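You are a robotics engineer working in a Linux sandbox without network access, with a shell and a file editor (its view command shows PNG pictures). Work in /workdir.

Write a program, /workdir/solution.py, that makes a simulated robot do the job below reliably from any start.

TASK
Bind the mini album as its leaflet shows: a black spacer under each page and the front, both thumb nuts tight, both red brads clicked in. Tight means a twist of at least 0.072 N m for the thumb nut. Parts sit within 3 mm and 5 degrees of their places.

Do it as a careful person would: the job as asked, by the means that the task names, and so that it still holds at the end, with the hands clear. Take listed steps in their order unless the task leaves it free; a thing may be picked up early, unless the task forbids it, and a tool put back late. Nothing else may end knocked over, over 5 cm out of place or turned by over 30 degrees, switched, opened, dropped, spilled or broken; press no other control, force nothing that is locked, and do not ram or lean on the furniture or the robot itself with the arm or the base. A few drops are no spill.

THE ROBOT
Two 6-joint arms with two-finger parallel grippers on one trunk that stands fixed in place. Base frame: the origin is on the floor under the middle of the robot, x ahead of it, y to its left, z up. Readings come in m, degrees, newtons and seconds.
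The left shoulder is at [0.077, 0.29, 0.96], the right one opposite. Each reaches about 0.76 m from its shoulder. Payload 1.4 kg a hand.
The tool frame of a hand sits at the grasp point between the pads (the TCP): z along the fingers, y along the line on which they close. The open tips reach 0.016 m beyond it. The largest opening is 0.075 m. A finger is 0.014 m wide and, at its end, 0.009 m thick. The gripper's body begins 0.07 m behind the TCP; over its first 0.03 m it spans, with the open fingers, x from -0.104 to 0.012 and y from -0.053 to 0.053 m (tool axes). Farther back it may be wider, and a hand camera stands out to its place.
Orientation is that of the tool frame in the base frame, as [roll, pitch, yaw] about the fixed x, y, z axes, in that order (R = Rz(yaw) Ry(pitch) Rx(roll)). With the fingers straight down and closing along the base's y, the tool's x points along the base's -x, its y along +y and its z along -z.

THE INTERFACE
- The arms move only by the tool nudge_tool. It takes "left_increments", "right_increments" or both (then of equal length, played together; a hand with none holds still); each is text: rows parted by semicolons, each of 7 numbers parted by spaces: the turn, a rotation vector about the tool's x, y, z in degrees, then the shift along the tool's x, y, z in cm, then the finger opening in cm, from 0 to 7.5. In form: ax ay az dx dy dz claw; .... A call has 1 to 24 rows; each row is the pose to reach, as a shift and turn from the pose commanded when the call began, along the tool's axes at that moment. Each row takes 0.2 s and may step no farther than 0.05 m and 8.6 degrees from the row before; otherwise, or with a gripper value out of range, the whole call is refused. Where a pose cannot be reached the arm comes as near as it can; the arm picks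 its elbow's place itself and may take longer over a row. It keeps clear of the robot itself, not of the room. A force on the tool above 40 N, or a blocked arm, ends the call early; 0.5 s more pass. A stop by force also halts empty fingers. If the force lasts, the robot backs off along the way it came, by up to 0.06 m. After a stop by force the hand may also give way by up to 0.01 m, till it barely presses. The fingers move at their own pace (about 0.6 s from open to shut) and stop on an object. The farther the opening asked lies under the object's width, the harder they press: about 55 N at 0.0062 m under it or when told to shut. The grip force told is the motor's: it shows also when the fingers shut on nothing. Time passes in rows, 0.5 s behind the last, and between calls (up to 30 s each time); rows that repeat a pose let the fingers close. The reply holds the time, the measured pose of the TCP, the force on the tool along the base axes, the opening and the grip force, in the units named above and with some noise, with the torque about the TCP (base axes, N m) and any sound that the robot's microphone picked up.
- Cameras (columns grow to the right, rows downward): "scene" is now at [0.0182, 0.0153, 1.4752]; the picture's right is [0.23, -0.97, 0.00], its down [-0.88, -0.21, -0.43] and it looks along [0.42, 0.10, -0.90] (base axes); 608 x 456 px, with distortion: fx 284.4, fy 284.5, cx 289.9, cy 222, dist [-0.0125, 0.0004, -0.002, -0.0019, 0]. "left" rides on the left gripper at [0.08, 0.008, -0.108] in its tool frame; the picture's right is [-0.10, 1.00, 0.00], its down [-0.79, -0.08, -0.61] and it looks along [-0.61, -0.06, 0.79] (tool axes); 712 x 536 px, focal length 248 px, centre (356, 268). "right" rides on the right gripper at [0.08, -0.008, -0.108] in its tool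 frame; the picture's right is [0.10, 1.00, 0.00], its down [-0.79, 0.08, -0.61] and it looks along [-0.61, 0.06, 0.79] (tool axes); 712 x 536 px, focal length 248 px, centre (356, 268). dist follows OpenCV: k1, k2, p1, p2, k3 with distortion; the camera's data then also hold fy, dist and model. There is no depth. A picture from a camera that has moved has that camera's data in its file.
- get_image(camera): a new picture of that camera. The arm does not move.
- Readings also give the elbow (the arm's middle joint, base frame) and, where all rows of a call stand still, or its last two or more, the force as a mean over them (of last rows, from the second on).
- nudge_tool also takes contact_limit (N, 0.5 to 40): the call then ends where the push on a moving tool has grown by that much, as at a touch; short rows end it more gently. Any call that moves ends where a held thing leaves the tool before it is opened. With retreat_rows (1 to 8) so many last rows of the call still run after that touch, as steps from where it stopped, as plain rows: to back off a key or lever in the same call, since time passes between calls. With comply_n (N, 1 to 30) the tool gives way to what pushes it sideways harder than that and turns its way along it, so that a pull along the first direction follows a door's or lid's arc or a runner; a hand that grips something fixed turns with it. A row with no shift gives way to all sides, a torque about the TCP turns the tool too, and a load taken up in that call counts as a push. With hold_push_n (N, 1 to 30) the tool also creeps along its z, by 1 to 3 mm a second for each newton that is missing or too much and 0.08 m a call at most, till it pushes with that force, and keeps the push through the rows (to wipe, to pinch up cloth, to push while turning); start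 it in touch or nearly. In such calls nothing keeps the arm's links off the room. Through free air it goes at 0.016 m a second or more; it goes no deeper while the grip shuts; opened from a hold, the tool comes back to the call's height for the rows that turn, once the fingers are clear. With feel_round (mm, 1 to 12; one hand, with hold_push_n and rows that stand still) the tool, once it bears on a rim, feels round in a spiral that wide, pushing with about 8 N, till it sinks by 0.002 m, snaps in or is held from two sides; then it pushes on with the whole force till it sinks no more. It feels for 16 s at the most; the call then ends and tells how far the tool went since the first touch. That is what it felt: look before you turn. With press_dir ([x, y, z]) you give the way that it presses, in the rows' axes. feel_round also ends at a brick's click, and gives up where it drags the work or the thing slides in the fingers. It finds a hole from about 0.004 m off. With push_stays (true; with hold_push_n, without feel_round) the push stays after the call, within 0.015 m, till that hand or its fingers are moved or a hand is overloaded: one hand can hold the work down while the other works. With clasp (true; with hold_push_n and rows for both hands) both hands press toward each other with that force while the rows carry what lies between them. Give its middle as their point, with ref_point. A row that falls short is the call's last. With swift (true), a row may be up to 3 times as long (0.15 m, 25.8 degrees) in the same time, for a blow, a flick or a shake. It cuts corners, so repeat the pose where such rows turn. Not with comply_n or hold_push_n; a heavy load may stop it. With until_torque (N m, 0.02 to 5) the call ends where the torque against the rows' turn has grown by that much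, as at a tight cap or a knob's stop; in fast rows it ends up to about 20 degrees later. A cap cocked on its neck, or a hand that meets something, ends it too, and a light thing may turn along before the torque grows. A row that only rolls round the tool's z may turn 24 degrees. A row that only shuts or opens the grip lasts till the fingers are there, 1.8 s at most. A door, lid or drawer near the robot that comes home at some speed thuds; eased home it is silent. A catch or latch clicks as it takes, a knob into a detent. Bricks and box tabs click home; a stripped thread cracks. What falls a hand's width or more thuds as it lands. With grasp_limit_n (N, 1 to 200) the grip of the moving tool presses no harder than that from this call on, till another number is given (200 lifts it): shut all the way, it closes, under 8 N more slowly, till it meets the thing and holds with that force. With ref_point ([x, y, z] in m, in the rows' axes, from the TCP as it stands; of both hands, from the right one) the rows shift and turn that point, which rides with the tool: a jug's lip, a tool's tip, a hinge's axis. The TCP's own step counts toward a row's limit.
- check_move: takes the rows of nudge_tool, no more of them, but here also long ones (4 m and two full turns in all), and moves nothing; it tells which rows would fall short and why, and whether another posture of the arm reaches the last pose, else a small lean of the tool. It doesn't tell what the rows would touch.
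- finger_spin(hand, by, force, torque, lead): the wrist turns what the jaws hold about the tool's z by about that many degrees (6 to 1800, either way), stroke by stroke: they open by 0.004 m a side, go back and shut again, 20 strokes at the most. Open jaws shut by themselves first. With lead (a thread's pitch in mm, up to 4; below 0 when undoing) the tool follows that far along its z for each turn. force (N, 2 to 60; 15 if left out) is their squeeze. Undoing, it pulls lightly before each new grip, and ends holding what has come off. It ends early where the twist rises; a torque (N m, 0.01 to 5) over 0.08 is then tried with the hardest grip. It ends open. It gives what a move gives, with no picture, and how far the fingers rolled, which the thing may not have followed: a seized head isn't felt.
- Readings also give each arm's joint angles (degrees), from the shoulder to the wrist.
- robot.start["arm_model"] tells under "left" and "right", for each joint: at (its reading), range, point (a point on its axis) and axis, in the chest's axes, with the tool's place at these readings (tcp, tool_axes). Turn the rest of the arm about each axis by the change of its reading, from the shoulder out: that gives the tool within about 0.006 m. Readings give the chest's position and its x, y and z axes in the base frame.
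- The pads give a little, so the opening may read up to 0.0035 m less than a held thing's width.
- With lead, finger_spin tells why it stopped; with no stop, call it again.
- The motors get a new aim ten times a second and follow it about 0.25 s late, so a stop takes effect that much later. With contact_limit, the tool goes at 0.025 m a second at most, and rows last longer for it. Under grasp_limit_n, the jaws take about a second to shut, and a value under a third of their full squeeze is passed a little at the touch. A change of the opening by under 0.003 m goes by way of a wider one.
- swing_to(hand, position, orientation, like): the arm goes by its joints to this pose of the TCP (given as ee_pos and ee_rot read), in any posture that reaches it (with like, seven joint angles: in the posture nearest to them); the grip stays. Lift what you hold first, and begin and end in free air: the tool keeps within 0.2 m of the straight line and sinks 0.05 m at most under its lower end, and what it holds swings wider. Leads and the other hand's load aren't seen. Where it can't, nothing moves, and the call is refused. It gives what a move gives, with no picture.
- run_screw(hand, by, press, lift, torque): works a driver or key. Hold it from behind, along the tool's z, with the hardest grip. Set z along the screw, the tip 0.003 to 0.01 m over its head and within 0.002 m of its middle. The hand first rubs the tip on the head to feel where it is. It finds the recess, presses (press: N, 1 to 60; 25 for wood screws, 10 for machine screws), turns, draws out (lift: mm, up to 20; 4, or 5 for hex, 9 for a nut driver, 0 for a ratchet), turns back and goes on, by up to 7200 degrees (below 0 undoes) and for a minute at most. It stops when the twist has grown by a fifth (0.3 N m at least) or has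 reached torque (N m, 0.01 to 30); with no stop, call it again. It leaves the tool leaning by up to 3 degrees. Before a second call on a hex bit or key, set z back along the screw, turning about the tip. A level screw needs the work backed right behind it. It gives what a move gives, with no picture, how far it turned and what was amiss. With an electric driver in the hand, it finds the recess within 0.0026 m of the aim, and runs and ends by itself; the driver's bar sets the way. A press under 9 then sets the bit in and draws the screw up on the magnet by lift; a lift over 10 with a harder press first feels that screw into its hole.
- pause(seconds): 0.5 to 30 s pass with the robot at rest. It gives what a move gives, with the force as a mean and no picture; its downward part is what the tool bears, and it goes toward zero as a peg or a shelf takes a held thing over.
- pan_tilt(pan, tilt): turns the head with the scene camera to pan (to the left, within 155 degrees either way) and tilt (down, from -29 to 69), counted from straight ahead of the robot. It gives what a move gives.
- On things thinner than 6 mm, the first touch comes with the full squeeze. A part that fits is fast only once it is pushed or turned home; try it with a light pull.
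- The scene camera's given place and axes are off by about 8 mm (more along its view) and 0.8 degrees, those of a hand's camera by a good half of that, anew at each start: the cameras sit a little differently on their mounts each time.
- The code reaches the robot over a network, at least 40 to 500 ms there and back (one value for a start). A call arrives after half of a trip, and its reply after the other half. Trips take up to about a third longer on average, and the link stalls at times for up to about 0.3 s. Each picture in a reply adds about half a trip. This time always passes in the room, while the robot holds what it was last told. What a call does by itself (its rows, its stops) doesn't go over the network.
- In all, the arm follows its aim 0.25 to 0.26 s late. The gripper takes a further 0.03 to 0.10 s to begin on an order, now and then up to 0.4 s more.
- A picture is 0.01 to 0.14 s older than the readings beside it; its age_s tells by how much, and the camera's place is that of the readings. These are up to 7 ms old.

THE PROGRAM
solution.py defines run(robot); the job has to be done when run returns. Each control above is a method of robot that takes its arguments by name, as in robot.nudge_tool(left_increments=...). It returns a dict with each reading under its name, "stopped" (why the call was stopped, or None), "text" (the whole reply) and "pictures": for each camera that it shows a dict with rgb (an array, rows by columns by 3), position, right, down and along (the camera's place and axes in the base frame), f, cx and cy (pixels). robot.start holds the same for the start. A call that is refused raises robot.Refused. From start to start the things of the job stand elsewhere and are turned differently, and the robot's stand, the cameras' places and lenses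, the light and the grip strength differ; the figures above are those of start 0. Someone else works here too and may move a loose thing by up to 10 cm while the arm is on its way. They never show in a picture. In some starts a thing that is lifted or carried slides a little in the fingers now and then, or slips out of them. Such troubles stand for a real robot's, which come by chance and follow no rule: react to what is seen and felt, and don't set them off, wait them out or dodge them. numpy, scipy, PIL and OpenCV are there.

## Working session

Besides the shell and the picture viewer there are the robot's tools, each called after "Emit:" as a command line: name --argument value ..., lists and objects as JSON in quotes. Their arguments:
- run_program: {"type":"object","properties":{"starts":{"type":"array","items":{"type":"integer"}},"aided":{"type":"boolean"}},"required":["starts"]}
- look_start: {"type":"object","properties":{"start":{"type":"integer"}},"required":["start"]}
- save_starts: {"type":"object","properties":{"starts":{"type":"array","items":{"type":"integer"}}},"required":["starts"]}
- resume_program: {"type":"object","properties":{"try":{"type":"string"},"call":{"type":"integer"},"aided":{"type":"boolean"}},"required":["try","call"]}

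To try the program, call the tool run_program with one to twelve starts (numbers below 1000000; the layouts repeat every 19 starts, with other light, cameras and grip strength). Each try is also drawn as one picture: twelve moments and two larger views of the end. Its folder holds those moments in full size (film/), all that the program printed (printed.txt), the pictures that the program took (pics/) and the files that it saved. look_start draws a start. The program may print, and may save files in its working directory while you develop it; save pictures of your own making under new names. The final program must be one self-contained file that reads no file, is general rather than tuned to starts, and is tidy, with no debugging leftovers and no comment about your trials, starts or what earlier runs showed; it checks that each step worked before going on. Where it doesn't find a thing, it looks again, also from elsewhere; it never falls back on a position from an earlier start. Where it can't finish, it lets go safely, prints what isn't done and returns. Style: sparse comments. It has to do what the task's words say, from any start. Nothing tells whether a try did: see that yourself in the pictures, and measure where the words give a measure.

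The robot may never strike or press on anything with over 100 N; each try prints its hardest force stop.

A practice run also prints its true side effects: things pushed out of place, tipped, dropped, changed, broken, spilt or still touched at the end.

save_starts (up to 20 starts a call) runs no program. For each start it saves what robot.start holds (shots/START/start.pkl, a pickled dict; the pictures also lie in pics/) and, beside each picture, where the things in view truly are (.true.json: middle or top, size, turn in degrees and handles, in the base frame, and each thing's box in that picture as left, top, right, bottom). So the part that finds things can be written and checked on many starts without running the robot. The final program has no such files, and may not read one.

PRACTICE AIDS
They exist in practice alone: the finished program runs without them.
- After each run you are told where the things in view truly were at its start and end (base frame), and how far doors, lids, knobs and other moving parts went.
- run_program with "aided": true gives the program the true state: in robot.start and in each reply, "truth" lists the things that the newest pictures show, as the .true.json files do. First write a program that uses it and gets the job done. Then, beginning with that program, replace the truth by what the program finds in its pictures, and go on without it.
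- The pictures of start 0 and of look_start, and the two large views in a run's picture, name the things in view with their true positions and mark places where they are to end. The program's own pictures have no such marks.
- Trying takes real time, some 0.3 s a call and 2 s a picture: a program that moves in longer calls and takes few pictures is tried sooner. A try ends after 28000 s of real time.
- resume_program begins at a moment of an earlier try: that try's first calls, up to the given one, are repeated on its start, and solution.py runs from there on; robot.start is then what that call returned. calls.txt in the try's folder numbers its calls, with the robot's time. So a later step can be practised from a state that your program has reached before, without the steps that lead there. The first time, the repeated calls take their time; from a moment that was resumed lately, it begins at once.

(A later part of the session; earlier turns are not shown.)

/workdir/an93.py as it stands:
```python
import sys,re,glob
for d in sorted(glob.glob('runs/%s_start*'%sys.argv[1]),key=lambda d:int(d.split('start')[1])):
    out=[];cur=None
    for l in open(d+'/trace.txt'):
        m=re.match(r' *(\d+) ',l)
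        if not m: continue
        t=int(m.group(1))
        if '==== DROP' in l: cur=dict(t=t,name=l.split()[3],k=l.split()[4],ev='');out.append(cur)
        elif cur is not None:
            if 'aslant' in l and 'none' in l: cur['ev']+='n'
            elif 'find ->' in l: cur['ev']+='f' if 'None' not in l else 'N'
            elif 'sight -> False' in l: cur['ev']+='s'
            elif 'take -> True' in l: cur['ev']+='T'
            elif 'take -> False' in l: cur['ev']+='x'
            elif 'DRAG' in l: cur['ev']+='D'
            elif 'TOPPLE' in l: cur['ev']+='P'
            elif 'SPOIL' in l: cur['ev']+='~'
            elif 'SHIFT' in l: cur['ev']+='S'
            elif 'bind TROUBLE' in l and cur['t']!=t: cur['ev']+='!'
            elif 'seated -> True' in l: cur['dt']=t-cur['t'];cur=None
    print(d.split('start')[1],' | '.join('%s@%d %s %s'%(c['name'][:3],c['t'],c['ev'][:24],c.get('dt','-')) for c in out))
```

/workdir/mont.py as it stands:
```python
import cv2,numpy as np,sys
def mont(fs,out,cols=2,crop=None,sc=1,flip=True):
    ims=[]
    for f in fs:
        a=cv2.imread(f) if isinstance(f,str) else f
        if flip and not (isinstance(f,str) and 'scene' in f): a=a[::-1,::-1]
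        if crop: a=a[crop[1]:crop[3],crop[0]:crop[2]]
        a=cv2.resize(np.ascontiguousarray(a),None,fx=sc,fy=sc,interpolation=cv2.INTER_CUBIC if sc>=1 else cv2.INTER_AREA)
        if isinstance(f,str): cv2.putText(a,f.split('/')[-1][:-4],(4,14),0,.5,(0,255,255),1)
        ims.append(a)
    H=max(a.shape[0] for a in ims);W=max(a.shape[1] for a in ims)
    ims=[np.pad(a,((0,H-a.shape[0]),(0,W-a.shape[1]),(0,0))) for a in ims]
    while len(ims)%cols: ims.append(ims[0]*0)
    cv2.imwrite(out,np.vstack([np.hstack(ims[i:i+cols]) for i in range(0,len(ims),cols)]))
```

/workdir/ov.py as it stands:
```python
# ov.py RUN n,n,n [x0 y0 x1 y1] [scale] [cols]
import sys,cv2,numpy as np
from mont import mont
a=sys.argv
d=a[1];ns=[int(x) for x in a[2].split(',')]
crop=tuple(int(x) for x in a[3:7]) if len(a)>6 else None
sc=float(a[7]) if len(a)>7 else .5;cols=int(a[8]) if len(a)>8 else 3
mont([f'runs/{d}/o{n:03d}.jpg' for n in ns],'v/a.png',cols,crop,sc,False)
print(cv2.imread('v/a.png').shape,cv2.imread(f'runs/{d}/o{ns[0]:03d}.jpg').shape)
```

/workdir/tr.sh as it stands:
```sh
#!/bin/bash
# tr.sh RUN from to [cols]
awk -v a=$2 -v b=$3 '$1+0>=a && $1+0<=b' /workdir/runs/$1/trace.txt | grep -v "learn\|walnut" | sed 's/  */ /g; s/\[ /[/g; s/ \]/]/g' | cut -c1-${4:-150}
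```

Emit:
run_program --starts '[234,235,236,237,230,233]'

```text
start 234: the program ran to its end; ended at 1114 s after 618 calls; force stops 0; side effects: none; picture: runs/032_start234/film.png
truly, at the start (base frame, m): spacer strip middle [0.42, 0.136, 0.76], turned 45.0 degrees; album page middle [0.266, 0.115, 0.761], turned -136.0 degrees; spacer strip middle [0.453, 0.103, 0.76], turned 45.0 degrees; album page middle [0.572, -0.21, 0.761], turned 42.0 degrees; spacer strip middle [0.487, 0.07, 0.76], turned 45.0 degrees; album page middle [0.512, -0.143, 0.761], turned 42.0 degrees; spacer strip middle [0.52, 0.036, 0.76], turned 45.0 degrees; album page middle [0.203, 0.18, 0.761], turned -136.0 degrees; spacer strip middle [0.553, 0.003, 0.76], turned 45.0 degrees; album front middle [0.343, 0.235, 0.759], turned -54.0 degrees; thumb nut middle [0.599, -0.056, 0.752], turned -131.0 degrees; thumb nut middle [0.626, 0.015, 0.752], turned -122.0 degrees; page rest middle [0.234, 0.147, 0.751], turned -46.0 degrees; cover rest middle [0.343, 0.235, 0.751], turned 36.0 degrees; album back middle [0.377, -0.026, 0.778], turned -45.0 degrees; spacer rest middle [0.487, 0.07, 0.751], turned -45.0 degrees
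truly, at the end (base frame, m): album page middle [0.377, -0.026, 0.767], turned -45.0 degrees; album page middle [0.377, -0.025, 0.772], turned -45.0 degrees; spacer strip middle [0.391, -0.011, 0.768], turned -45.0 degrees; album page middle [0.377, -0.025, 0.778], turned -45.0 degrees; album page middle [0.377, -0.025, 0.784], turned -45.0 degrees; spacer strip middle [0.391, -0.011, 0.762], turned -45.0 degrees; album front middle [0.377, -0.025, 0.789], turned -45.0 degrees; thumb nut middle [0.626, 0.015, 0.752], turned -122.0 degrees; album back middle [0.377, -0.026, 0.778], turned -45.0 degrees; spacer rest middle [0.488, 0.069, 0.751], turned -45.0 degrees; page rest middle [0.234, 0.147, 0.751], turned -46.0 degrees; page rest middle [0.542, -0.176, 0.751], turned -48.0 degrees; cover rest middle [0.343, 0.235, 0.751], turned 36.0 degrees; mini album leaflet middle [0.622, 0.211, 0.878], turned -45.0 degrees
truly, parts that move: red gift box right lid wing turns from 90 (shut) to 0 (open) degrees: 0 at the start, 0 to 0 on the way, 0 at the end; red gift box lid turns from 90 (shut) to 0 (open) degrees: -0 at the start, -0 to -0 on the way, -0 at the end; red gift box tuck flap turns from 90 (shut) to 0 (open) degrees: -0 at the start, -0 to -0 on the way, -0 at the end; red gift box right inner wall turns from 90 (shut) to 0 (open) degrees: 0 at the start, 0 to 0 on the way, 0 at the end; red gift box right wall top turns from 90 (shut) to 0 (open) degrees: -0 at the start, -0 to -0 on the way, -0 at the end; red gift box right back ear turns from 90 (shut) to 0 (open) degrees: 0 at the start, 0 to 0 on the way, 0 at the end
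DROP spacer 15 101; .
DROP spacer 15 287; .
DROP red 19 458; .
DROP cream 10 632; .
DROP spacer 2 905; .
DROP front 7 1033; .
cap; left 4

start 235: the program ran to its end; ended at 1269 s after 662 calls; force stops 0; side effects: none; picture: runs/032_start235/film.png
truly, at the start (base frame, m): spacer strip middle [0.422, 0.133, 0.76], turned 48.0 degrees; album page middle [0.257, 0.102, 0.761], turned -153.0 degrees; spacer strip middle [0.458, 0.102, 0.76], turned 48.0 degrees; album page middle [0.579, -0.232, 0.761], turned 46.0 degrees; spacer strip middle [0.493, 0.071, 0.76], turned 48.0 degrees; album page middle [0.514, -0.169, 0.761], turned 46.0 degrees; spacer strip middle [0.528, 0.04, 0.76], turned 48.0 degrees; album page middle [0.217, 0.183, 0.761], turned -153.0 degrees; spacer strip middle [0.563, 0.008, 0.76], turned 48.0 degrees; album front middle [0.339, 0.239, 0.759], turned -36.0 degrees; thumb nut middle [0.486, -0.093, 0.752], turned -125.0 degrees; thumb nut middle [0.608, -0.128, 0.752], turned -150.0 degrees; page rest middle [0.237, 0.142, 0.751], turned -63.0 degrees; cover rest middle [0.339, 0.239, 0.751], turned 54.0 degrees; album back middle [0.377, -0.026, 0.778], turned -45.0 degrees; red gift box right inner wall middle [0.145, 0.279, 0.746], turned to 0.0 degrees (shut 90.0, open 0.0)
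truly, at the end (base frame, m): spacer strip middle [0.391, -0.012, 0.785], turned -45.0 degrees; album page middle [0.376, -0.026, 0.767], turned -45.0 degrees; spacer strip middle [0.39, -0.012, 0.779], turned -45.0 degrees; album page middle [0.376, -0.026, 0.772], turned -45.0 degrees; spacer strip middle [0.39, -0.012, 0.774], turned -45.0 degrees; album page middle [0.376, -0.026, 0.778], turned -45.0 degrees; album page middle [0.376, -0.026, 0.784], turned -45.0 degrees; spacer strip middle [0.391, -0.012, 0.762], turned -45.0 degrees; album front middle [0.376, -0.026, 0.789], turned -45.0 degrees; thumb nut middle [0.486, -0.092, 0.752], turned -124.0 degrees; album back middle [0.376, -0.026, 0.778], turned -45.0 degrees; spacer rest middle [0.495, 0.067, 0.751], turned -41.0 degrees; page rest middle [0.233, 0.141, 0.751], turned -65.0 degrees; page rest middle [0.547, -0.2, 0.751], turned -44.0 degrees; cover rest middle [0.339, 0.239, 0.751], turned 54.0 degrees; mini album leaflet middle [0.634, 0.198, 0.878], turned -46.0 degrees
truly, parts that move: red gift box right inner wall turns from 90 (shut) to 0 (open) degrees: 0 at the start, 0 to 0 on the way, 0 at the end; red gift box right lid wing turns from 90 (shut) to 0 (open) degrees: 0 at the start, 0 to 0 on the way, 0 at the end; red gift box right back ear turns from 90 (shut) to 0 (open) degrees: 0 at the start, 0 to 0 on the way, 0 at the end; red gift box lid turns from 90 (shut) to 0 (open) degrees: -0 at the start, -0 to -0 on the way, -0 at the end; red gift box tuck flap turns from 90 (shut) to 0 (open) degrees: -0 at the start, -0 to -0 on the way, -0 at the end
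DROP spacer 17 100; .
something is in the way of the fingers
something is in the way of the fingers
DROP cream 11 587; .
DROP spacer 17 735; .
DROP green 8 898; .
DROP spacer 4 1049; .
DROP front 19 1162; .
cap; left 4

start 236: the program ran to its end; ended at 1057 s after 615 calls; force stops 1, the hardest at 40 N; side effects: none; picture: runs/032_start236/film.png
truly, at the start (base frame, m): spacer strip middle [0.428, 0.125, 0.76], turned 45.0 degrees; album page middle [0.272, 0.127, 0.761], turned -137.0 degrees; spacer strip middle [0.461, 0.092, 0.76], turned 45.0 degrees; album page middle [0.572, -0.208, 0.761], turned 45.0 degrees; spacer strip middle [0.495, 0.059, 0.76], turned 45.0 degrees; album page middle [0.509, -0.144, 0.761], turned 45.0 degrees; spacer strip middle [0.528, 0.026, 0.76], turned 45.0 degrees; album page middle [0.211, 0.193, 0.761], turned -137.0 degrees; spacer strip middle [0.561, -0.008, 0.76], turned 45.0 degrees; album front middle [0.36, 0.218, 0.759], turned -37.0 degrees; thumb nut middle [0.599, -0.069, 0.752], turned -115.0 degrees; berry brad middle [0.656, -0.053, 0.757], turned -129.0 degrees; thumb nut middle [0.664, -0.159, 0.752], turned -146.0 degrees; berry brad middle [0.694, -0.085, 0.757], turned -129.0 degrees; page rest middle [0.242, 0.16, 0.751], turned -47.0 degrees; cover rest middle [0.36, 0.218, 0.751], turned 53.0 degrees
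truly, at the end (base frame, m): spacer strip middle [0.391, -0.012, 0.785], turned -45.0 degrees; album page middle [0.377, -0.026, 0.767], turned -45.0 degrees; spacer strip middle [0.391, -0.012, 0.779], turned -45.0 degrees; album page middle [0.376, -0.026, 0.772], turned -45.0 degrees; spacer strip middle [0.391, -0.012, 0.774], turned -45.0 degrees; album page middle [0.377, -0.026, 0.778], turned -45.0 degrees; spacer strip middle [0.391, -0.011, 0.768], turned -45.0 degrees; album page middle [0.376, -0.026, 0.784], turned -45.0 degrees; album front middle [0.377, -0.026, 0.789], turned -45.0 degrees; album back middle [0.377, -0.026, 0.778], turned -45.0 degrees; spacer rest middle [0.495, 0.059, 0.751], turned -45.0 degrees; page rest middle [0.542, -0.176, 0.751], turned -45.0 degrees; page rest middle [0.237, 0.158, 0.751], turned -48.0 degrees; cover rest middle [0.36, 0.218, 0.751], turned 54.0 degrees; brad block middle [0.675, -0.069, 0.75], turned -39.0 degrees; mini album leaflet middle [0.623, 0.211, 0.878], turned -46.0 degrees
truly, parts that move: red gift box right lid wing turns from 90 (shut) to 0 (open) degrees: 0 at the start, 0 to 0 on the way, 0 at the end; red gift box right inner wall turns from 90 (shut) to 0 (open) degrees: 0 at the start, 0 to 0 on the way, 0 at the end; red gift box lid turns from 90 (shut) to 0 (open) degrees: -0 at the start, -0 to -0 on the way, -0 at the end; red gift box right back ear turns from 90 (shut) to 0 (open) degrees: 0 at the start, 0 to 0 on the way, 0 at the end; red gift box right wall top turns from 90 (shut) to 0 (open) degrees: -0 at the start, -0 to -0 on the way, -0 at the end
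DROP blue 16 151; .
the left arm was stopped: stopped in row 1 (left hand): the force on the tool passed its limit at 40 N (the readings are from after the stop); the commanded pose is now the measured one
DROP spacer 14 306; .
DROP spacer 12 478; .
DROP cream 6 590; .
something is in the way of the fingers
DROP spacer 12 739; .
DROP front 20 960; .
cap; left 4

start 237: the program ran to its end; ended at 1187 s after 612 calls; force stops 0; side effects: none; picture: runs/032_start237/film.png
truly, at the start (base frame, m): spacer strip middle [0.411, 0.162, 0.76], turned 44.0 degrees; album page middle [0.268, 0.123, 0.761], turned -140.0 degrees; spacer strip middle [0.444, 0.128, 0.76], turned 44.0 degrees; album page middle [0.563, -0.187, 0.761], turned 49.0 degrees; spacer strip middle [0.476, 0.094, 0.76], turned 44.0 degrees; album page middle [0.495, -0.128, 0.761], turned 49.0 degrees; spacer strip middle [0.509, 0.06, 0.76], turned 44.0 degrees; album page middle [0.21, 0.192, 0.761], turned -140.0 degrees; spacer strip middle [0.541, 0.026, 0.76], turned 44.0 degrees; album front middle [0.319, 0.286, 0.759], turned -37.0 degrees; thumb nut middle [0.596, -0.076, 0.752], turned -132.0 degrees; berry brad middle [0.637, -0.037, 0.757], turned -126.0 degrees; thumb nut middle [0.62, 0.024, 0.752], turned -111.0 degrees; berry brad middle [0.677, -0.067, 0.757], turned -126.0 degrees; cover rest middle [0.319, 0.286, 0.751], turned 53.0 degrees; page rest middle [0.239, 0.157, 0.751], turned -50.0 degrees
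truly, at the end (base frame, m): spacer strip middle [0.412, 0.164, 0.76], turned 44.0 degrees; album page middle [0.377, -0.026, 0.767], turned -44.0 degrees; spacer strip middle [0.392, -0.012, 0.78], turned -45.0 degrees; album page middle [0.377, -0.026, 0.772], turned -45.0 degrees; spacer strip middle [0.392, -0.012, 0.774], turned -45.0 degrees; album page middle [0.378, -0.026, 0.778], turned -45.0 degrees; album page middle [0.352, -0.055, 0.769], turned -45.0 degrees; album front middle [0.319, 0.286, 0.759], turned -37.0 degrees; thumb nut middle [0.596, -0.076, 0.752], turned -132.0 degrees; berry brad middle [0.637, -0.037, 0.757], turned -126.0 degrees; thumb nut middle [0.62, 0.024, 0.752], turned -111.0 degrees; berry brad middle [0.677, -0.067, 0.757], turned -126.0 degrees; red gift box right lid wing middle [0.205, 0.432, 0.746], turned to 0.0 degrees (shut 90.0, open 0.0); cover rest middle [0.319, 0.286, 0.751], turned 53.0 degrees; red gift box lid middle [0.14, 0.493, 0.746], turned to -0.0 degrees (shut 90.0, open 0.0); red gift box tuck flap middle [0.19, 0.543, 0.746], turned to -0.0 degrees (shut 90.0, open 0.0)
truly, parts that move: red gift box right lid wing turns from 90 (shut) to 0 (open) degrees: 0 at the start, 0 to 0 on the way, 0 at the end; red gift box right back ear turns from 90 (shut) to 0 (open) degrees: 0 at the start, 0 to 0 on the way, 0 at the end; red gift box right inner wall turns from 90 (shut) to 0 (open) degrees: 0 at the start, 0 to 0 on the way, 0 at the end; red gift box lid turns from 90 (shut) to 0 (open) degrees: -0 at the start, -0 to -0 on the way, -0 at the end; red gift box tuck flap turns from 90 (shut) to 0 (open) degrees: -0 at the start, -0 to -0 on the way, -0 at the end
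DROP blue 14 149; .
DROP spacer 16 281; .
DROP red 6 428; .
DROP cream 2 577; .
DROP spacer 6 695; .
DROP green 21 841; .
something is in the way of the fingers
something is in the way of the fingers
something is in the way of the fingers
something is in the way of the fingers
the green is not fitted
Not done: green, spacer, front, nut, nut, brad, brad

start 230: the program ran to its end; ended at 1176 s after 653 calls; force stops 0; side effects: none; picture: runs/032_start230/film.png
truly, at the start (base frame, m): spacer strip middle [0.404, 0.128, 0.76], turned 45.0 degrees; album page middle [0.282, 0.093, 0.761], turned -135.0 degrees; spacer strip middle [0.437, 0.095, 0.76], turned 45.0 degrees; album page middle [0.585, -0.208, 0.761], turned 52.0 degrees; spacer strip middle [0.47, 0.062, 0.76], turned 45.0 degrees; album page middle [0.514, -0.153, 0.761], turned 52.0 degrees; spacer strip middle [0.504, 0.029, 0.76], turned 45.0 degrees; album page middle [0.219, 0.157, 0.761], turned -135.0 degrees; spacer strip middle [0.537, -0.004, 0.76], turned 45.0 degrees; album front middle [0.327, 0.229, 0.759], turned -29.0 degrees; thumb nut middle [0.619, -0.065, 0.752], turned -148.0 degrees; berry brad middle [0.635, -0.005, 0.757], turned -140.0 degrees; thumb nut middle [0.646, -0.097, 0.752], turned -113.0 degrees; berry brad middle [0.667, -0.044, 0.757], turned -140.0 degrees; page rest middle [0.25, 0.125, 0.751], turned -45.0 degrees; cover rest middle [0.327, 0.229, 0.751], turned 61.0 degrees
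truly, at the end (base frame, m): spacer strip middle [0.39, -0.011, 0.774], turned -45.0 degrees; album page middle [0.377, -0.027, 0.767], turned -45.0 degrees; spacer strip middle [0.391, -0.012, 0.779], turned 135.0 degrees; album page middle [0.376, -0.026, 0.772], turned -45.0 degrees; spacer strip middle [0.391, -0.012, 0.762], turned 135.0 degrees; album page middle [0.376, -0.026, 0.778], turned -45.0 degrees; spacer strip middle [0.39, -0.012, 0.768], turned -45.0 degrees; album page middle [0.377, -0.026, 0.784], turned -45.0 degrees; spacer strip middle [0.391, -0.012, 0.785], turned -45.0 degrees; album front middle [0.376, -0.026, 0.789], turned -45.0 degrees; berry brad middle [0.635, -0.005, 0.757], turned -140.0 degrees; album back middle [0.376, -0.026, 0.778], turned -45.0 degrees; spacer rest middle [0.472, 0.063, 0.751], turned -44.0 degrees; page rest middle [0.25, 0.125, 0.751], turned -45.0 degrees; page rest middle [0.549, -0.18, 0.751], turned -38.0 degrees; cover rest middle [0.327, 0.229, 0.751], turned 61.0 degrees
truly, parts that move: red gift box right lid wing turns from 90 (shut) to 0 (open) degrees: 0 at the start, 0 to 0 on the way, 0 at the end; red gift box lid turns from 90 (shut) to 0 (open) degrees: -0 at the start, -0 to -0 on the way, -0 at the end; red gift box right back ear turns from 90 (shut) to 0 (open) degrees: 0 at the start, 0 to 0 on the way, 0 at the end; red gift box right inner wall turns from 90 (shut) to 0 (open) degrees: 0 at the start, 0 to 0 on the way, 0 at the end; red gift box right wall top turns from 90 (shut) to 0 (open) degrees: -0 at the start, -0 to -0 on the way, -0 at the end; red gift box right outer wall turns from 90 (shut) to 0 (open) degrees: -0 at the start, -0 to -0 on the way, -0 at the end
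DROP spacer 14 96; .
something is in the way of the fingers
something is in the way of the fingers
DROP blue 5 304; .
DROP spacer 13 423; .
DROP cream 9 677; .
DROP green 13 864; .
DROP spacer 12 1055; .
cap; left 4

start 233: the program ran to its end; ended at 159 s after 52 calls; force stops 0; side effects: none; picture: runs/032_start233/film.png
truly, at the start (base frame, m): spacer strip middle [0.427, 0.142, 0.76], turned 48.0 degrees; album page middle [0.282, 0.1, 0.761], turned -126.0 degrees; spacer strip middle [0.461, 0.11, 0.76], turned 48.0 degrees; album page middle [0.591, -0.221, 0.761], turned 40.0 degrees; spacer strip middle [0.496, 0.078, 0.76], turned 48.0 degrees; album page middle [0.534, -0.151, 0.761], turned 40.0 degrees; spacer strip middle [0.531, 0.047, 0.76], turned 48.0 degrees; album page middle [0.209, 0.152, 0.761], turned -126.0 degrees; spacer strip middle [0.566, 0.015, 0.76], turned 48.0 degrees; album front middle [0.327, 0.228, 0.759], turned -44.0 degrees; thumb nut middle [0.506, -0.051, 0.752], turned -121.0 degrees; berry brad middle [0.689, -0.055, 0.757], turned -141.0 degrees; thumb nut middle [0.678, -0.125, 0.752], turned -127.0 degrees; berry brad middle [0.721, -0.094, 0.757], turned -141.0 degrees; page rest middle [0.245, 0.126, 0.751], turned -36.0 degrees; cover rest middle [0.327, 0.228, 0.751], turned 46.0 degrees
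truly, at the end (base frame, m): spacer strip middle [0.427, 0.142, 0.76], turned 48.0 degrees; album page middle [0.282, 0.1, 0.761], turned -126.0 degrees; spacer strip middle [0.461, 0.11, 0.76], turned 48.0 degrees; album page middle [0.591, -0.221, 0.761], turned 40.0 degrees; spacer strip middle [0.496, 0.078, 0.76], turned 48.0 degrees; album page middle [0.534, -0.151, 0.761], turned 40.0 degrees; spacer strip middle [0.531, 0.047, 0.76], turned 48.0 degrees; album page middle [0.209, 0.152, 0.761], turned -126.0 degrees; spacer strip middle [0.566, 0.015, 0.76], turned 48.0 degrees; album front middle [0.327, 0.228, 0.759], turned -44.0 degrees; thumb nut middle [0.506, -0.051, 0.752], turned -121.0 degrees; berry brad middle [0.689, -0.055, 0.757], turned -141.0 degrees; thumb nut middle [0.678, -0.125, 0.752], turned -127.0 degrees; red gift box right lid wing middle [0.205, 0.432, 0.746], turned to 0.0 degrees (shut 90.0, open 0.0); cover rest middle [0.327, 0.228, 0.751], turned 46.0 degrees; red gift box lid middle [0.14, 0.494, 0.746], turned to -0.0 degrees (shut 90.0, open 0.0)
truly, parts that move: red gift box right lid wing turns from 90 (shut) to 0 (open) degrees: 0 at the start, 0 to 0 on the way, 0 at the end; red gift box lid turns from 90 (shut) to 0 (open) degrees: -0 at the start, -0 to -0 on the way, -0 at the end
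the right camera does not make out the album
Not done: spacer, blue, spacer, red, spacer, cream, spacer, green, spacer, front, nut, nut, brad, brad
```

```bash
cd /workdir && cat runs/032_start233/trace.txt | sed 's/  */ /g' | cut -c1-200 | head -120; echo; head -60 runs/031_start233/trace.txt | sed 's/  */ /g' | cut -c1-200 | tail -45
```

```text
 3 go -> [ 250. -370. 1000.] x1 off [-0.8 -0.39 0.5 ] [-0.3 -0.2 -0.07] F [0.3, -0.2, -0.4] w 74.9
 5 go -> [ 250. 370. 1000.] x1 off [-1.15 0.19 -1.6 ] [ 0.1 0. -0.05] F [0.6, -0.9, -0.8] w 75.3
 5 o001 walnut 0.97 132 [-0.1 -0.22 5.18 0.02 -0.05 2.93] (6 fits)
 5 o001 black 0.96 145 [-0.21 0.07 2.41 0.11 -0.05 1.55] (12 fits)
 5 o001 blue 0.96 103 [ 0.98 -0.6 1.38 0.01 0.12 0.09] (4 fits)
 5 o001 red 0.81 85 [ 0.84 2.59 0.17 0. -0.05 -1.09] (4 fits)
 5 o001 cream 0.98 87 [-0.14 2.34 0.8 -0.02 -0.09 3.46] (4 fits)
 5 o001 green 0.79 65 [ 1.52 1.64 0.17 -0. 0.01 0.36] (4 fits)
 5 o001 pine 1.0 57 [ 1.76 2.14 -0.21 0. 0.03 2.36] (4 fits)
 5 o001 brass 1.0 14 [-0.59 0.22 -0.08 -0. 0. -0. ] (5 fits)
 5 find_album -> [392.8 -18.2 725.1] yaw -45.1 lean 0.0
 spacer [580.4 24.7 727.7] yaw 46.2 lean 0.0
 blue [292.7 110.4 727.2] yaw -125.9 lean 0.0
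 spacer [545.4 57.1 727.9] yaw 48.1 lean 0.0
 red [ 607.5 -213.7 725.9] yaw 43.9 lean 0.0
 spacer [511.2 90.2 728.5] yaw 46.9 lean 0.0
 cream [ 550.3 -145.4 726.6] yaw 39.5 lean 0.0
 spacer [476.9 122. 728.3] yaw 47.7 lean 0.0
 green [219.2 165.6 726. ] yaw -125.6 lean 0.0
 spacer [440.9 155.2 728.3] yaw 46.8 lean 0.0
 front [338.7 243. 729.2] yaw -43.5 lean 0.0
 nut [ 698.2 -118. 710.7] yaw 0.0 lean 0.0
 nut [522.3 -43.1 710.7] yaw 0.0 lean 0.0
 brad [710.5 -46.4 720.6] yaw 0.0 lean 0.0
 brad [741.5 -85.6 720.6] yaw 0.0 lean 0.0
 26 go -> [393. -18. 845.] x1 off [ 1.71 -1.61 1.12] [-0.28 -0.15 0.34] F [-8.4, 10.3, -1.1] w 75.3
 31 go -> [406. 25. 815.] x1 off [0.49 1.89 1.52] [ 0.17 0.1 -0.39] F [0.8, -1.0, 0.2] w 75.3
 36 go -> [436. -60. 820.] x1 off [-0.66 -1.45 -0.28] [ 0. 0.13 -0.1 ] F [3.1, -2.3, 0.3] w 75.3
 42 go -> [351. -33. 815.] x2 off [18.46 -9.37 8.02] [-2.55 -4.33 0.09] F [-0.9, 4.2, 4.8] w 75.3
 44 go -> [351. -33. 815.] x2 off [ 17.47 -11.27 6.52] [-2.76 -4.09 -0.02] F [5.0, -3.0, 2.3] w 75.3
 50 go -> [364. 9. 810.] x2 off [ 1.24 -0.31 1.42] [ 0.08 -0.35 -0.14] F [4.3, -4.2, 0.1] w 75.3
 50 o002 walnut 0.95 557 [ 0.01 -0. 5. 0.01 -0. -0. ] (26 fits)
 50 o003 walnut 0.98 832 [-0.01 -0.01 0. -0.02 -0. 0. ] 
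 50 o004 walnut 0.98 650 [-0. 0.01 0.01 0.01 0.02 -0.01] 
 50 o005 walnut 0.51 677 [ 0.05 0.02 -4.92 0.08 0.05 -0.02] (11 fits)
 50 o006 walnut 0.22 735 [-0.04 -0.61 -0.8 0.42 -0.67 0.42] (5 fits)
 50 o007 black 1.0 78 [ 1.19 3.11 1.16 -0.02 -0.02 0.12] (7 fits)
 50 learn [ -4.35 -22.78 36.17 -0.97 -0.34 -1.49] -> [-0. 0. 0.04 0.01 0.04 -0. ]
 50 learn [-1.53 0.1 2.65 0.09 -0.29 0.2 ] -> [-0.01 -0.01 0.05 0.05 -0.01 0.02]
 50 learn [ 2.75 1.21 0.42 0.44 -0.19 0.23] -> [ 0.06 -0. -0.01 0.02 0.02 0.02]
 50 calibrate -> left J [-0.61 1.43 0.34 -1.24 0.71 0.75] sag [-0.5 -1.01 -0.65] base [ 15.14 6.98 -20.79] tool [ 0.9 -0.62 -0.08 -0.05 -0.34 0.01]
 59 go -> [381. 22. 835.] x1 off [ 1.44 1.39 -1.93] [0.08 0.19 0.04] F [-1.2, 0.5, -1.7] w 75.3
 63 go -> [267. 381. 972.] x1 off [-2.15 -0.7 -0.95] [ 0. -0.13 -0.22] F [-0.1, 0.1, 0.6] w 75.3
 66 go -> [393. -18. 845.] x1 off [-0.37 3.17 1.32] [ 0.5 0.03 -0.11] F [-0.5, -2.0, -0.8] w 74.9
 71 go -> [352. -1. 815.] x1 off [-1.32 -1.12 0.02] [-0.12 0.26 0.36] F [3.2, 2.6, 0.1] w 74.9
 75 go -> [439. 21. 820.] x1 off [ 3.07 -0.38 -1.48] [ 0.05 -0.35 -0.42] F [1.5, 1.2, 0.7] w 74.9
 79 go -> [403. -62. 815.] x1 off [-1.35 -1.94 1.92] [-0.28 0.44 0.14] F [3.3, 1.7, -0.7] w 74.9
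 83 go -> [362. -44. 810.] x1 off [-0.92 1.3 -1.18] [-0.08 -0.06 0.28] F [-1.0, -1.0, 0.9] w 74.9
 83 o008 walnut 0.31 470 [ 0.2 0.08 -1.21 -0. -0.42 -0.02] (10 fits)
 83 o009 walnut 0.2 634 [ 1.55 -0.17 0. 0.56 0.65 0.28] (5 fits)
 83 o010 walnut 0.18 698 [-1.1 -0.04 1.54 0.09 -2.17 -1.45] (5 fits)
 83 o011 walnut 0.37 711 [-1.96 0.04 -0.18 -0.46 -1.1 0.01] (5 fits)
 83 o012 walnut 0.26 417 [ 0.15 -0.1 0.52 0.35 0.48 0.08] (5 fits)
 83 calibrate -> right J [0. 0. 0. 0. 0. 0.] sag [0. 0. 0.] base [0. 0. 0.] tool [0. 0. 0. 0. 0. 0.]
 96 go -> [393. -18. 845.] x1 off [ 0.35 -0.71 -0.38] [-0.13 0.15 0.16] F [-10.1, -6.6, 0.3] w 74.9
 100 go -> [352. -1. 815.] x1 off [0.88 0.97 1.32] [ 0.3 -0.18 -0.49] F [1.7, 1.9, -0.8] w 74.9
 104 go -> [439. 21. 820.] x1 off [1.17 0.12 0.42] [ 0.12 -0.29 -0.08] F [2.7, 2.6, 0.5] w 74.9
 109 go -> [403. -62. 815.] x1 off [-2.35 -1.24 -0.08] [-0.56 0.38 0.08] F [0.0, -0.1, -1.0] w 74.9
 113 go -> [362. -44. 810.] x1 off [ 1.28 1.49 -0.48] [ 0.56 -0.04 0.49] F [-0.7, -0.8, 0.2] w 74.9
 113 o013 walnut 0.33 471 [-1.2 -0.39 3.01 -0.44 -1.57 -0.25] (10 fits)
 113 o014 walnut 0.24 642 [ 0.12 -0.24 0.78 -0.07 0.48 0.07] (5 fits)
 113 o015 walnut 0.2 650 [-0.09 0.19 0.01 -0.19 -0.19 -0.04] (5 fits)
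 113 o016 walnut 0.26 720 [-1.41 0.12 0.25 -0.55 -0.36 -0.02] (5 fits)
 113 o017 walnut 0.3 444 [ 0.05 0.07 -0.17 0.32 -0.19 -0.06] (5 fits)
 113 calibrate -> right J [0. 0. 0. 0. 0. 0.] sag [0. 0. 0.] base [0. 0. 0.] tool [0. 0. 0. 0. 0. 0.]
 125 go -> [393. -18. 845.] x1 off [-0.68 -0.53 -0.38] [-0.36 -0.04 -0.01] F [-7.3, -6.6, -1.5] w 74.9
 129 go -> [352. -1. 815.] x1 off [-0.12 0.98 1.42] [ 0.17 -0.13 0.03] F [1.8, 2.0, -0.8] w 74.9
 133 go -> [439. 21. 820.] x1 off [ 2.77 -0.38 -0.58] [ 0.2 -0.1 -0.59] F [-6.5, -4.3, 1.2] w 74.9
 138 go -> [403. -62. 815.] x1 off [-1.74 -2.34 0.42] [-0.37 0.14 -0.04] F [-4.6, -2.9, 0.2] w 74.9
 142 go -> [362. -44. 810.] x1 off [-0.42 1.6 -0.88] [0.02 0.28 0.28] F [2.8, 3.2, 0.1] w 74.9
 142 o018 walnut 0.33 473 [-1.3 -0.12 0.43 -0.21 -2.56 -0.3 ] (10 fits)
 142 o019 walnut 0.22 640 [ 0.33 -0.8 2.51 -0.42 1.03 0.14] (5 fits)
 142 o020 walnut 0.21 695 [-0.32 -1.02 0.56 -0.02 -0.25 -0.03] (5 fits)
 142 o021 walnut 0.27 644 [ 0.17 -0.02 -0.71 0.09 -0.46 -0.01] (5 fits)
 142 o022 walnut 0.28 435 [ 0.24 0.04 -0.15 0.83 0.03 -0.01] (5 fits)
 142 calibrate -> right J [0. 0. 0. 0. 0. 0.] sag [0. 0. 0.] base [0. 0. 0.] tool [0. 0. 0. 0. 0. 0.]
 142 recover spacer
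 154 grip -> w 33.8 f 0.1
 154 recover -> [580.4 24.7 727.7] yaw 46.2 lean 0.0
 155 go -> [361. -43. 835.] x1 off [0.42 1.08 1.82] [ 0.34 -0.24 0.3 ] F [3.1, 2.2, -0.8] w 33.8
 159 go -> [ 250. -370. 1000.] x1 off [-4. -1. -1.1] [-0.3 0.2 -0.27] F [0.8, -0.4, -0.8] w 33.8

 spacer [497.2 87.5 750.2] yaw 46.5 lean 0.0
 cream [ 535.8 -141.3 747.5] yaw 39.5 lean 0.0
 spacer [463.4 118.8 750.1] yaw 47.8 lean 0.0
 green [212.1 160.4 747.6] yaw -125.9 lean 0.0
 spacer [427.6 149.7 750.3] yaw 46.9 lean 0.0
 front [330.4 236.6 748.8] yaw -43.5 lean 0.0
 nut [ 678.8 -114.4 732.4] yaw 0.0 lean 0.0
 nut [507.8 -41.5 732.6] yaw 0.0 lean 0.0
 brad [690.4 -44.4 742.5] yaw 0.0 lean 0.0
 brad [721.7 -83.4 742.5] yaw 0.0 lean 0.0
 24 go -> [380. -17. 867.] x1 off [ 3.26 -2.34 0.16] [-0.35 -0.21 0.39] F [9.9, -7.5, 1.1] w 75.3
 28 go -> [394. 25. 837.] x1 off [-0.94 1.57 2.76] [ 0.25 0.14 -0.51] F [1.9, -2.3, 0.0] w 75.3
 33 go -> [423. -60. 842.] x1 off [ 0.54 -0.51 -0.14] [-0.2 -0.08 0.15] F [-1.8, 2.7, -1.8] w 75.3
 37 go -> [338. -32. 837.] x1 off [-0.35 0.67 0.66] [0.05 0.08 0.06] F [6.0, -6.6, -0.9] w 75.3
 42 go -> [352. 11. 832.] x1 off [ 0.48 0.2 -0.84] [0.21 0.21 0.01] F [-0.9, 0.5, 0.2] w 75.3
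 42 o002 walnut 0.98 514 [-0.01 0. 0.11 0.06 -0. -0.03] (13 fits)
 42 o003 walnut 0.97 757 [-0.01 -0.01 0.02 -0.04 -0. -0.01] 
 42 o004 walnut 0.99 649 [-0.01 0. 0.02 -0.01 -0.01 -0.02] 
 42 o005 walnut 0.97 696 [-0. -0.01 -0.01 -0.03 -0.01 -0. ] 
 42 o006 walnut 0.97 472 [ 0. -0.01 0. 0.09 -0.01 -0. ] 
 42 o007 black 1.0 78 [ 1.14 3.15 1.15 -0.02 0.01 0.15] (7 fits)
 42 learn [ 8.31 -14.73 15.92 -0.92 -0.77 -1.73] -> [ 0. 0. 0.03 -0.03 0.05 -0.01]
 42 learn [-2.7 0.45 -0.9 -0.02 0. 0.23] -> [-0.01 0. -0.02 -0.02 -0.01 0.02]
 42 learn [ 1.48 0.07 -0.08 -0.02 -0.13 0.23] -> [ 0.05 -0.01 -0.05 -0.04 -0.01 0.04]
 42 learn [ 2.18 -0.28 1.04 0.26 -0.21 0.08] -> [0.01 0.01 0.05 0.04 0.02 0.01]
 42 learn [-3.11 -1.05 -0.74 -0.18 0.38 -0.07] -> [-0.1 -0.01 0.07 -0.02 -0.02 -0.01]
 42 calibrate -> left J [-0.45 0.75 -0.01 0.04 0.81 1.1 ] sag [-0.31 -0.51 -0.87] base [ 3.39 8.97 -8.16] tool [ 0.45 -0.78 -0.51 -0.03 -0.17 0. ]
 48 go -> [357. 24. 857.] x1 off [ 0.69 -0.15 0.53] [-0.11 -0.35 0.28] F [-0.3, 0.5, -0.5] w 75.3
 51 go -> [252. 381. 990.] x1 off [-0.5 0.86 -0.85] [ 0.32 0.31 -0.58] F [-1.0, -0.7, -0.9] w 75.3
 55 go -> [380. -17. 867.] x1 off [-1.23 2.29 0.06] [ 0.5 0.04 -0.32] F [-2.5, -3.0, -0.2] w 74.9
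 59 go -> [338. -1. 837.] x1 off [ 0.59 -0.33 0.66] [-0.22 0.21 0.35] F [1.4, 2.5, -0.4] w 74.9
 64 go -> [425. 22. 842.] x1 off [ 0.24 -1.58 -0.74] [-0.4 0.04 0.13] F [-1.6, -2.1, 0.8] w 74.9
 68 go -> [391. -60. 837.] x1 off [ 0.28 -0.91 1.46] [ 0.16 -0.11 -0.29] F [-5.6, -3.7, 0.1] w 74.9
 72 go -> [350. -44. 832.] x1 off [-0.83 1.66 -1.94] [-0.21 0.08 0.18] F [-2.4, -2.4, 0.5] w 74.9
 72 o008 walnut 0.97 510 [ 0.01 -0.02 0.02 0.01 0.02 -0. ] (2 fits)
 72 o009 walnut 0.97 674 [ 0.03 -0.06 0.09 -0.01 -0.02 0.01] 
 72 o010 walnut 0.99 584 [ 0. -0. -0.02 0.03 -0. 0. ] 
 72 o011 walnut 0.97 663 [-0.04 -0.04 0.06 -0.03 0.01 -0. ] 
 72 o012 walnut 0.97 445 [-0.02 -0.01 0.01 0.02 -0.02 -0. ] 
 72 o013 black 1.0 78 [ 0.16 -4.24 1.22 -0.03 0.01 0.09] (7 fits)
 72 learn [ 2.88 0.88 13.19 1.84 -0.95 5.16] -> [ 0.01 -0.01 -0. 0.09 0.03 0.03]
 72 learn [-2.78 2.75 0.82 0.83 0.8 0.07] -> [-0.01 0.01 -0.02 0.05 0.07 0.02]
 72 learn [ 1.18 0.09 -0.72 0.3 -0.55 -0.45] -> [-0.03 -0. -0.02 0.05 -0.06 -0.09]
 72 learn [ 0.81 -0.63 -0.58 0.01 -0.52 0. ] -> [ 0.02 0. -0.06 0.04 -0.06 -0.01]
 72 learn [-1.03 -1.85 0.35 -0.24 0.09 0.01] -> [-0.03 -0.11 0.18 -0.03 -0.03 -0.02]
```

```bash
cd /workdir && python3 an93.py 032; grep -n "STOPPED" runs/032_start236/trace.txt | cut -c1-80; ./tr.sh 032_start236 150 215 200 | grep -v lock | head -70
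```

```text
230 spa@96 fDfsxf!!DfTT 187 | blu@304 fTT 96 | spa@423 fxxxDDfTT 134 | cre@677 fTT 79 | gre@864 fTT 151 | spa@1055 fTT 77
233 
234 spa@101 fTT 79 | spa@287 fDfxDfTT 148 | red@458 fTT 103 | cre@632 fTT 85 | spa@905 fTT 102 | fro@1033 fTT 81
235 spa@100 fDfDf!!DfsxfxTT 248 | cre@587 fDfTT 125 | spa@735 fTT 93 | gre@898 fDfTT 125 | spa@1049 fTT 92 | fro@1162 fTT 107
236 blu@151 f!fTT 131 | spa@306 fTT 104 | spa@478 fTT 89 | cre@590 f!TT 130 | spa@739 fTT 90 | fro@960 fTT 97
237 blu@149 fTxT 105 | spa@281 fxTT 124 | red@428 fTT 81 | cre@577 fTT 93 | spa@695 fTT 91 | gre@841 fDf!!!!DnnnNnNNnnnNnN -
165:  181     STOPPED stopped in row 1 (left hand): the force on the tool passed
 151 grip -> w 0.0 f 18.7
 151 ==== DROP blue 16
 151 bind TROUBLE .
 151 recover blue
 152 grip -> w 0.0 f 18.6
 153 go -> [350. -10. 858.] x1 off [0.09 -0.09 1.87] [0. 0. 0.04] F [0.0, -0.5, -1.5] w 0.0
 153 recover -> None
 153 find blue
 155 go -> [350. -10. 888.] x1 off [0.25 -0.27 0.42] [0.01 0.01 -0.01] F [-0.1, 0.3, -2.9] w 0.0
 158 go -> [249. 370. 1013.] x1 off [-1.26 0.37 -1.83] [0.1 -0.09 -0.25] F [-0.7, -0.8, -1.9] w 0.0
 161 go -> [352. -14. 881.] x1 off [3.51 1.44 -0.18] [-0.17 -0.33 -0.29] F [-6.5, -6.5, -0.7] w 75.0
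 161 ==== aslant o024 [351.4 -13.5 784.5] yaw -57.2 lean 0.8 score 0.97 agree 0.93
 161 find -> [351.4 -13.5 784.5] yaw -57.2 lean 0.8
 161 bind ==== blue call 85
 161 bring_home ==== HOME
 161 plan -> blue w34 cost 18 left grip [-0. -8. 15.] tilt 0
 167 go -> [356. -12. 888.] x1 off [-0.66 -0.54 -0.19] [0. -0. 0.1] F [-0.1, 1.6, -1.0] w 75.0
 170 go -> [254. -365. 1015.] x1 off [0.16 0.71 -0.6] [0. 0.09 0.53] F [0.6, 2.6, -2.6] w 75.0
 174 go -> [345. -18. 846.] x1 off [1.24 -2.89 1.06] [-0.43 0.07 0.52] F [3.2, -5.9, -0.1] w 42.8
 174 o025 blue 0.99 314 [-0.02 -0. -0.03 0.03 -0.05 -0.01] (2 fits)
 174 o025 photo 0.97 113 [-0.12 -0.03 0.05 -0.01 -0.09 0.02] 
 174 sight -> True [352.8 -13.9 785.2] yaw -57.3 lean 0.8
 177 go -> [346. -18. 814.] x2 off [0.61 0.04 -1.09] [0.3 0.16 -0.14] F [-3.0, 3.2, 0.8] w 42.8
 177 o026 blue 1.0 342 [-0.28 -0.03 -0.36 -0.15 0.21 0.18] 
 177 o026 photo 1.0 127 [-0.04 -0.01 -0.02 -0.03 -0.01 0.09] 
 177 sight -> True [352.6 -13.7 784.9] yaw -57.2 lean 0.7
 178 go -> [346. -18. 804.] x1 off [0.56 0.26 0.08] [0.15 0.01 -0.09] F [2.8, -4.1, 0.0] w 42.8
 180 play -> None off [-0.72 1.13 -0.01] [0.03 0.22 0.11] F [1.0, -3.4, 3.2] M [0.03, 0.02, -0.04] w 42.8 f 1.5 
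 181 TEXT stopped in row 1 (left hand): the force on the tool passed its limit at 40 N (the readings are from after the stop); the commanded pose is now the measured one
 181 STOPPED stopped in row 1 (left hand): the force on the tool passed its limit at 40 N (the readings are from after the stop); the commanded pose is now the measured one
 181 grip TROUBLE the left arm was stopped: stopped in row 1 (left hand): the force on the tool passed its limit at 40 N (the readings are from after the stop); the commanded pose is now the measured 
 181 take TROUBLE the left arm was stopped: stopped in row 1 (left hand): the force on the tool passed its limit at 40 N (the readings are from after the stop); the commanded pose is now the measured 
 181 bring_home TROUBLE the left arm was stopped: stopped in row 1 (left hand): the force on the tool passed its limit at 40 N (the readings are from after the stop); the commanded pose is now the mea
 181 bind TROUBLE the left arm was stopped: stopped in row 1 (left hand): the force on the tool passed its limit at 40 N (the readings are from after the stop); the commanded pose is now the measured 
 181 recover blue
 182 grip -> w 42.5 f 0.0
 184 go -> [346. -17. 858.] x1 off [0.93 -0.28 -0.99] [0.22 0.25 -0.01] F [-3.6, 3.6, -1.8] w 42.5
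 184 recover -> None
 184 find blue
 185 go -> [347. -18. 888.] x1 off [-1.17 1.44 -1.48] [0.09 0.05 -0.01] F [0.4, 0.1, -0.2] w 42.5
 189 go -> [249. 370. 1013.] x1 off [-0.95 -0.3 0.97] [0.3 -0. 0.15] F [-2.7, -0.7, -1.5] w 42.5
 192 go -> [352. -14. 881.] x1 off [2.39 -0.7 -2.16] [-0.02 0.06 -0.17] F [-2.2, -3.8, -0.2] w 75.0
 192 ==== aslant o027 [353.3 -13.9 785.4] yaw -56.9 lean 1.0 score 0.99 agree 0.95
 192 find -> [353.3 -13.9 785.4] yaw -56.9 lean 1.0
 192 bind ==== blue call 101
 192 bring_home ==== HOME
 192 plan -> blue w34 cost 22 left grip [-15. -8. 16.] tilt 10
 198 go -> [355. -14. 888.] x1 off [-0.83 -0.02 -0.77] [-0.27 0.14 0.4] F [-1.4, -3.8, -1.5] w 75.0
 201 go -> [254. -365. 1015.] x1 off [-3.12 2.05 1.54] [0.3 -0.1 -0.47] F [-3.8, 0.8, -3.5] w 75.0
 205 go -> [338. -6. 846.] x1 off [0.16 -1.82 0.46] [-0.5 0.14 0.37] F [-2.8, 2.9, 0.3] w 42.5
 205 o028 blue 0.98 301 [-0.05 0. 0.05 0. 0.01 0.] (2 fits)
 205 o028 photo 1.0 103 [0.06 -0.07 -0.04 0.03 0.04 -0.01] 
 205 sight -> True [352.9 -13.6 783.6] yaw -56.8 lean 0.5
 208 go -> [338. -6. 814.] x2 off [2.57 0.06 -1.25] [0.3 -0.02 0.12] F [3.0, -2.8, 0.3] w 42.5
 208 o029 blue 0.89 333 [0.42 0.3 0.35 -0.23 -0.03 0.12] (7 fits)
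 208 o029 photo 0.98 111 [0.04 -0.01 -0.05 -0. 0.09 0.15] 
 208 sight -> True [353.4 -13.7 784.] yaw -56.7 lean 0.2
 209 go -> [339. -6. 804.] x1 off [-1.64 0.48 -0.12] [0.2 -0. 0.12] F [3.4, -2.9, -0.8] w 42.5
 211 play -> None off [-1.36 -0.79 2.39] [0.14 0.14 0.] F [0.4, 0.9, 3.8] M [0.02, -0.08, 0.04] w 42.3 f 1.5 
 213 grip -> w 32.8 f 34.7
 214 grip -> w 32.5 f 46.0
 214 take -> True
 215 go -> [337. -6. 814.] x1 off [0.91 -0.72 0.41] [-0.11 -0.18 -0.1] F [-1.6, 1.4, -1.8] w 32.5
```

```bash
cd /workdir && grep -h "find_album ->" runs/0[23]*/trace.txt | sed 's/.*\[ *//; s/\].*//' | awk '{print $3}' | sort -n | tr '\n' ' '; echo; python3 ov.py 032_start233 2,4,5,6,8,10; ./tr.sh 032_start237 841 1000 170 | grep -v "lock\|recover\|bind \|bring_home\| o[0-9][0-9][0-9] [a-z]" | grep -v " go ->" | head -50
```

```text
725.1 726.1 742.8 744.4 745.2 745.6 745.9 746.9 747. 747.2 748.6 750. 750.8 750.8 750.9 751. 751. 751.2 751.5 752.5 753.8 754. 754.3 755.8 756. 756. 756.2 756.3 756.5 756.6 756.6 757.3 758.2 758.3 758.9 759. 759.2 759.2 759.2 759.6 760.2 761.8 762.4 763.1 763.2 763.4 763.7 763.8 764.2 764.4 764.5 765.2 765.5 766.2 766.3 766.6 767. 767. 767.3 767.5 768.3 768.6 768.6 768.6 768.7 768.7 768.9 769.1 769.2 769.6 769.7 769.8 770. 770.1 770.2 770.3 770.4 770.5 771.1 771.1 771.1 771.3 772.7 772.9 775.1 775.2 775.3 777.4 777.7 778.2 784.7 
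 841 grip -> w 0.0 f 38.8
 841 ==== DROP green 21
 842 grip -> w 0.0 f 38.5
 844 find green
 853 ==== aslant o119 [345.5 -56.2 763.6] yaw -46.1 lean 43.0 score 0.95 agree 0.93
 853 find -> [345.5 -56.2 763.6] yaw -46.1 lean 43.0
 853 ==== STEEP
 853 drag ==== DRAG
 853 plan -> green w0 cost 5 right grip [-3. 0. 13.] tilt 7
 864 sight -> True [344.8 -56.1 763.3] yaw -45.7 lean 43.7
 868 sight -> True [345.5 -55.6 763.7] yaw -45.6 lean 44.3
 878 play -> None off [-0.84 21.6 6.95] [4.74 -0.64 0.56] F [1.6, 1.1, 3.9] M [0.04, -0.07, 0.0] w 4.3 f 3.5 
 881 find green
 886 ==== aslant o122 [345.7 -54.2 763.6] yaw -45.4 lean 44.5 score 0.95 agree 0.92
 886 find -> [345.7 -54.2 763.6] yaw -45.4 lean 44.5
 886 plan -> green w34 cost 14 right grip [9. -8. 16.] tilt 10
 896 sight -> True [346. -55.5 763.4] yaw -46.3 lean 45.1
 900 sight -> True [345.5 -55.3 764.] yaw -46.3 lean 45.2
 905 take TROUBLE something is in the way of the fingers
 906 grip -> w 42.9 f 0.0
 908 plan -> green w34 cost 23 right grip [-12. -8. 15.] tilt 0
 915 sight -> True [347.9 -51.5 765.] yaw -46.6 lean 49.1
 917 sight -> True [348.2 -52.8 765.9] yaw -46.3 lean 50.9
 923 take TROUBLE something is in the way of the fingers
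 924 grip -> w 43.2 f 1.1
 926 plan -> green w58 cost 21 left grip [-4. 0. 13.] tilt 15
 939 sight -> True [347.1 -51.3 766.] yaw -45.7 lean 47.9
 943 sight -> True [347.1 -52.1 765.4] yaw -45.6 lean 47.7
 948 take TROUBLE something is in the way of the fingers
 949 grip -> w 67.2 f 0.1
 951 plan -> green w58 cost 38 left grip [43. 0. 13.] tilt 20
 955 sight -> True [350.6 -52.7 768.3] yaw -45.4 lean 51.4
 959 sight -> True [350.2 -52.6 767.4] yaw -45.4 lean 51.2
 964 take TROUBLE something is in the way of the fingers
 965 grip -> w 67.4 f 0.0
 966 drag ==== DRAG
 966 plan -> green w0 cost 11 left grip [9. 2. 11.] tilt 6
 969 sight -> True [350.2 -53.8 765.8] yaw -45.9 lean 51.0
 973 sight -> True [350. -53.4 765.9] yaw -45.8 lean 50.6
 983 play -> None off [1.1 4.76 -10.73] [0.55 0.23 -0.23] F [-1.3, 2.8, 1.8] M [0.02, 0.01, -0.04] w 2.9 f 3.5 
 986 find green
 1000 ==== aslant o134 [352.2 -53. 767.6] yaw -46.5 lean 15.8 score 0.83 agree 0.89
 1000 ==== aslant o134 [363.8 -41.4 776.5] yaw -42.9 lean 34.2 score 0.66 agree 0.88[ WARN:0@0.015] global loadsave.cpp:275 findDecoder imread_('runs/032_start233/o002.jpg'): can't open/read file: check file path/integrity
Traceback (most recent call last):
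  File "/workdir/ov.py", line 8, in <module>
    mont([f'runs/{d}/o{n:03d}.jpg' for n in ns],'v/a.png',cols,crop,sc,False)
    ~~~~^^^^^^^^^^^^^^^^^^^^^^^^^^^^^^^^^^^^^^^^^^^^^^^^^^^^^^^^^^^^^^^^^^^^^
  File "/workdir/mont.py", line 8, in mont
    a=cv2.resize(np.ascontiguousarray(a),None,fx=sc,fy=sc,interpolation=cv2.INTER_CUBIC if sc>=1 else cv2.INTER_AREA)
cv2.error: OpenCV(4.12.0) :-1: error: (-5:Bad argument) in function 'resize'
> Overload resolution failed:
>  - src data type = object is not supported
>  - Expected Ptr<cv::UMat> for argument 'src'
```

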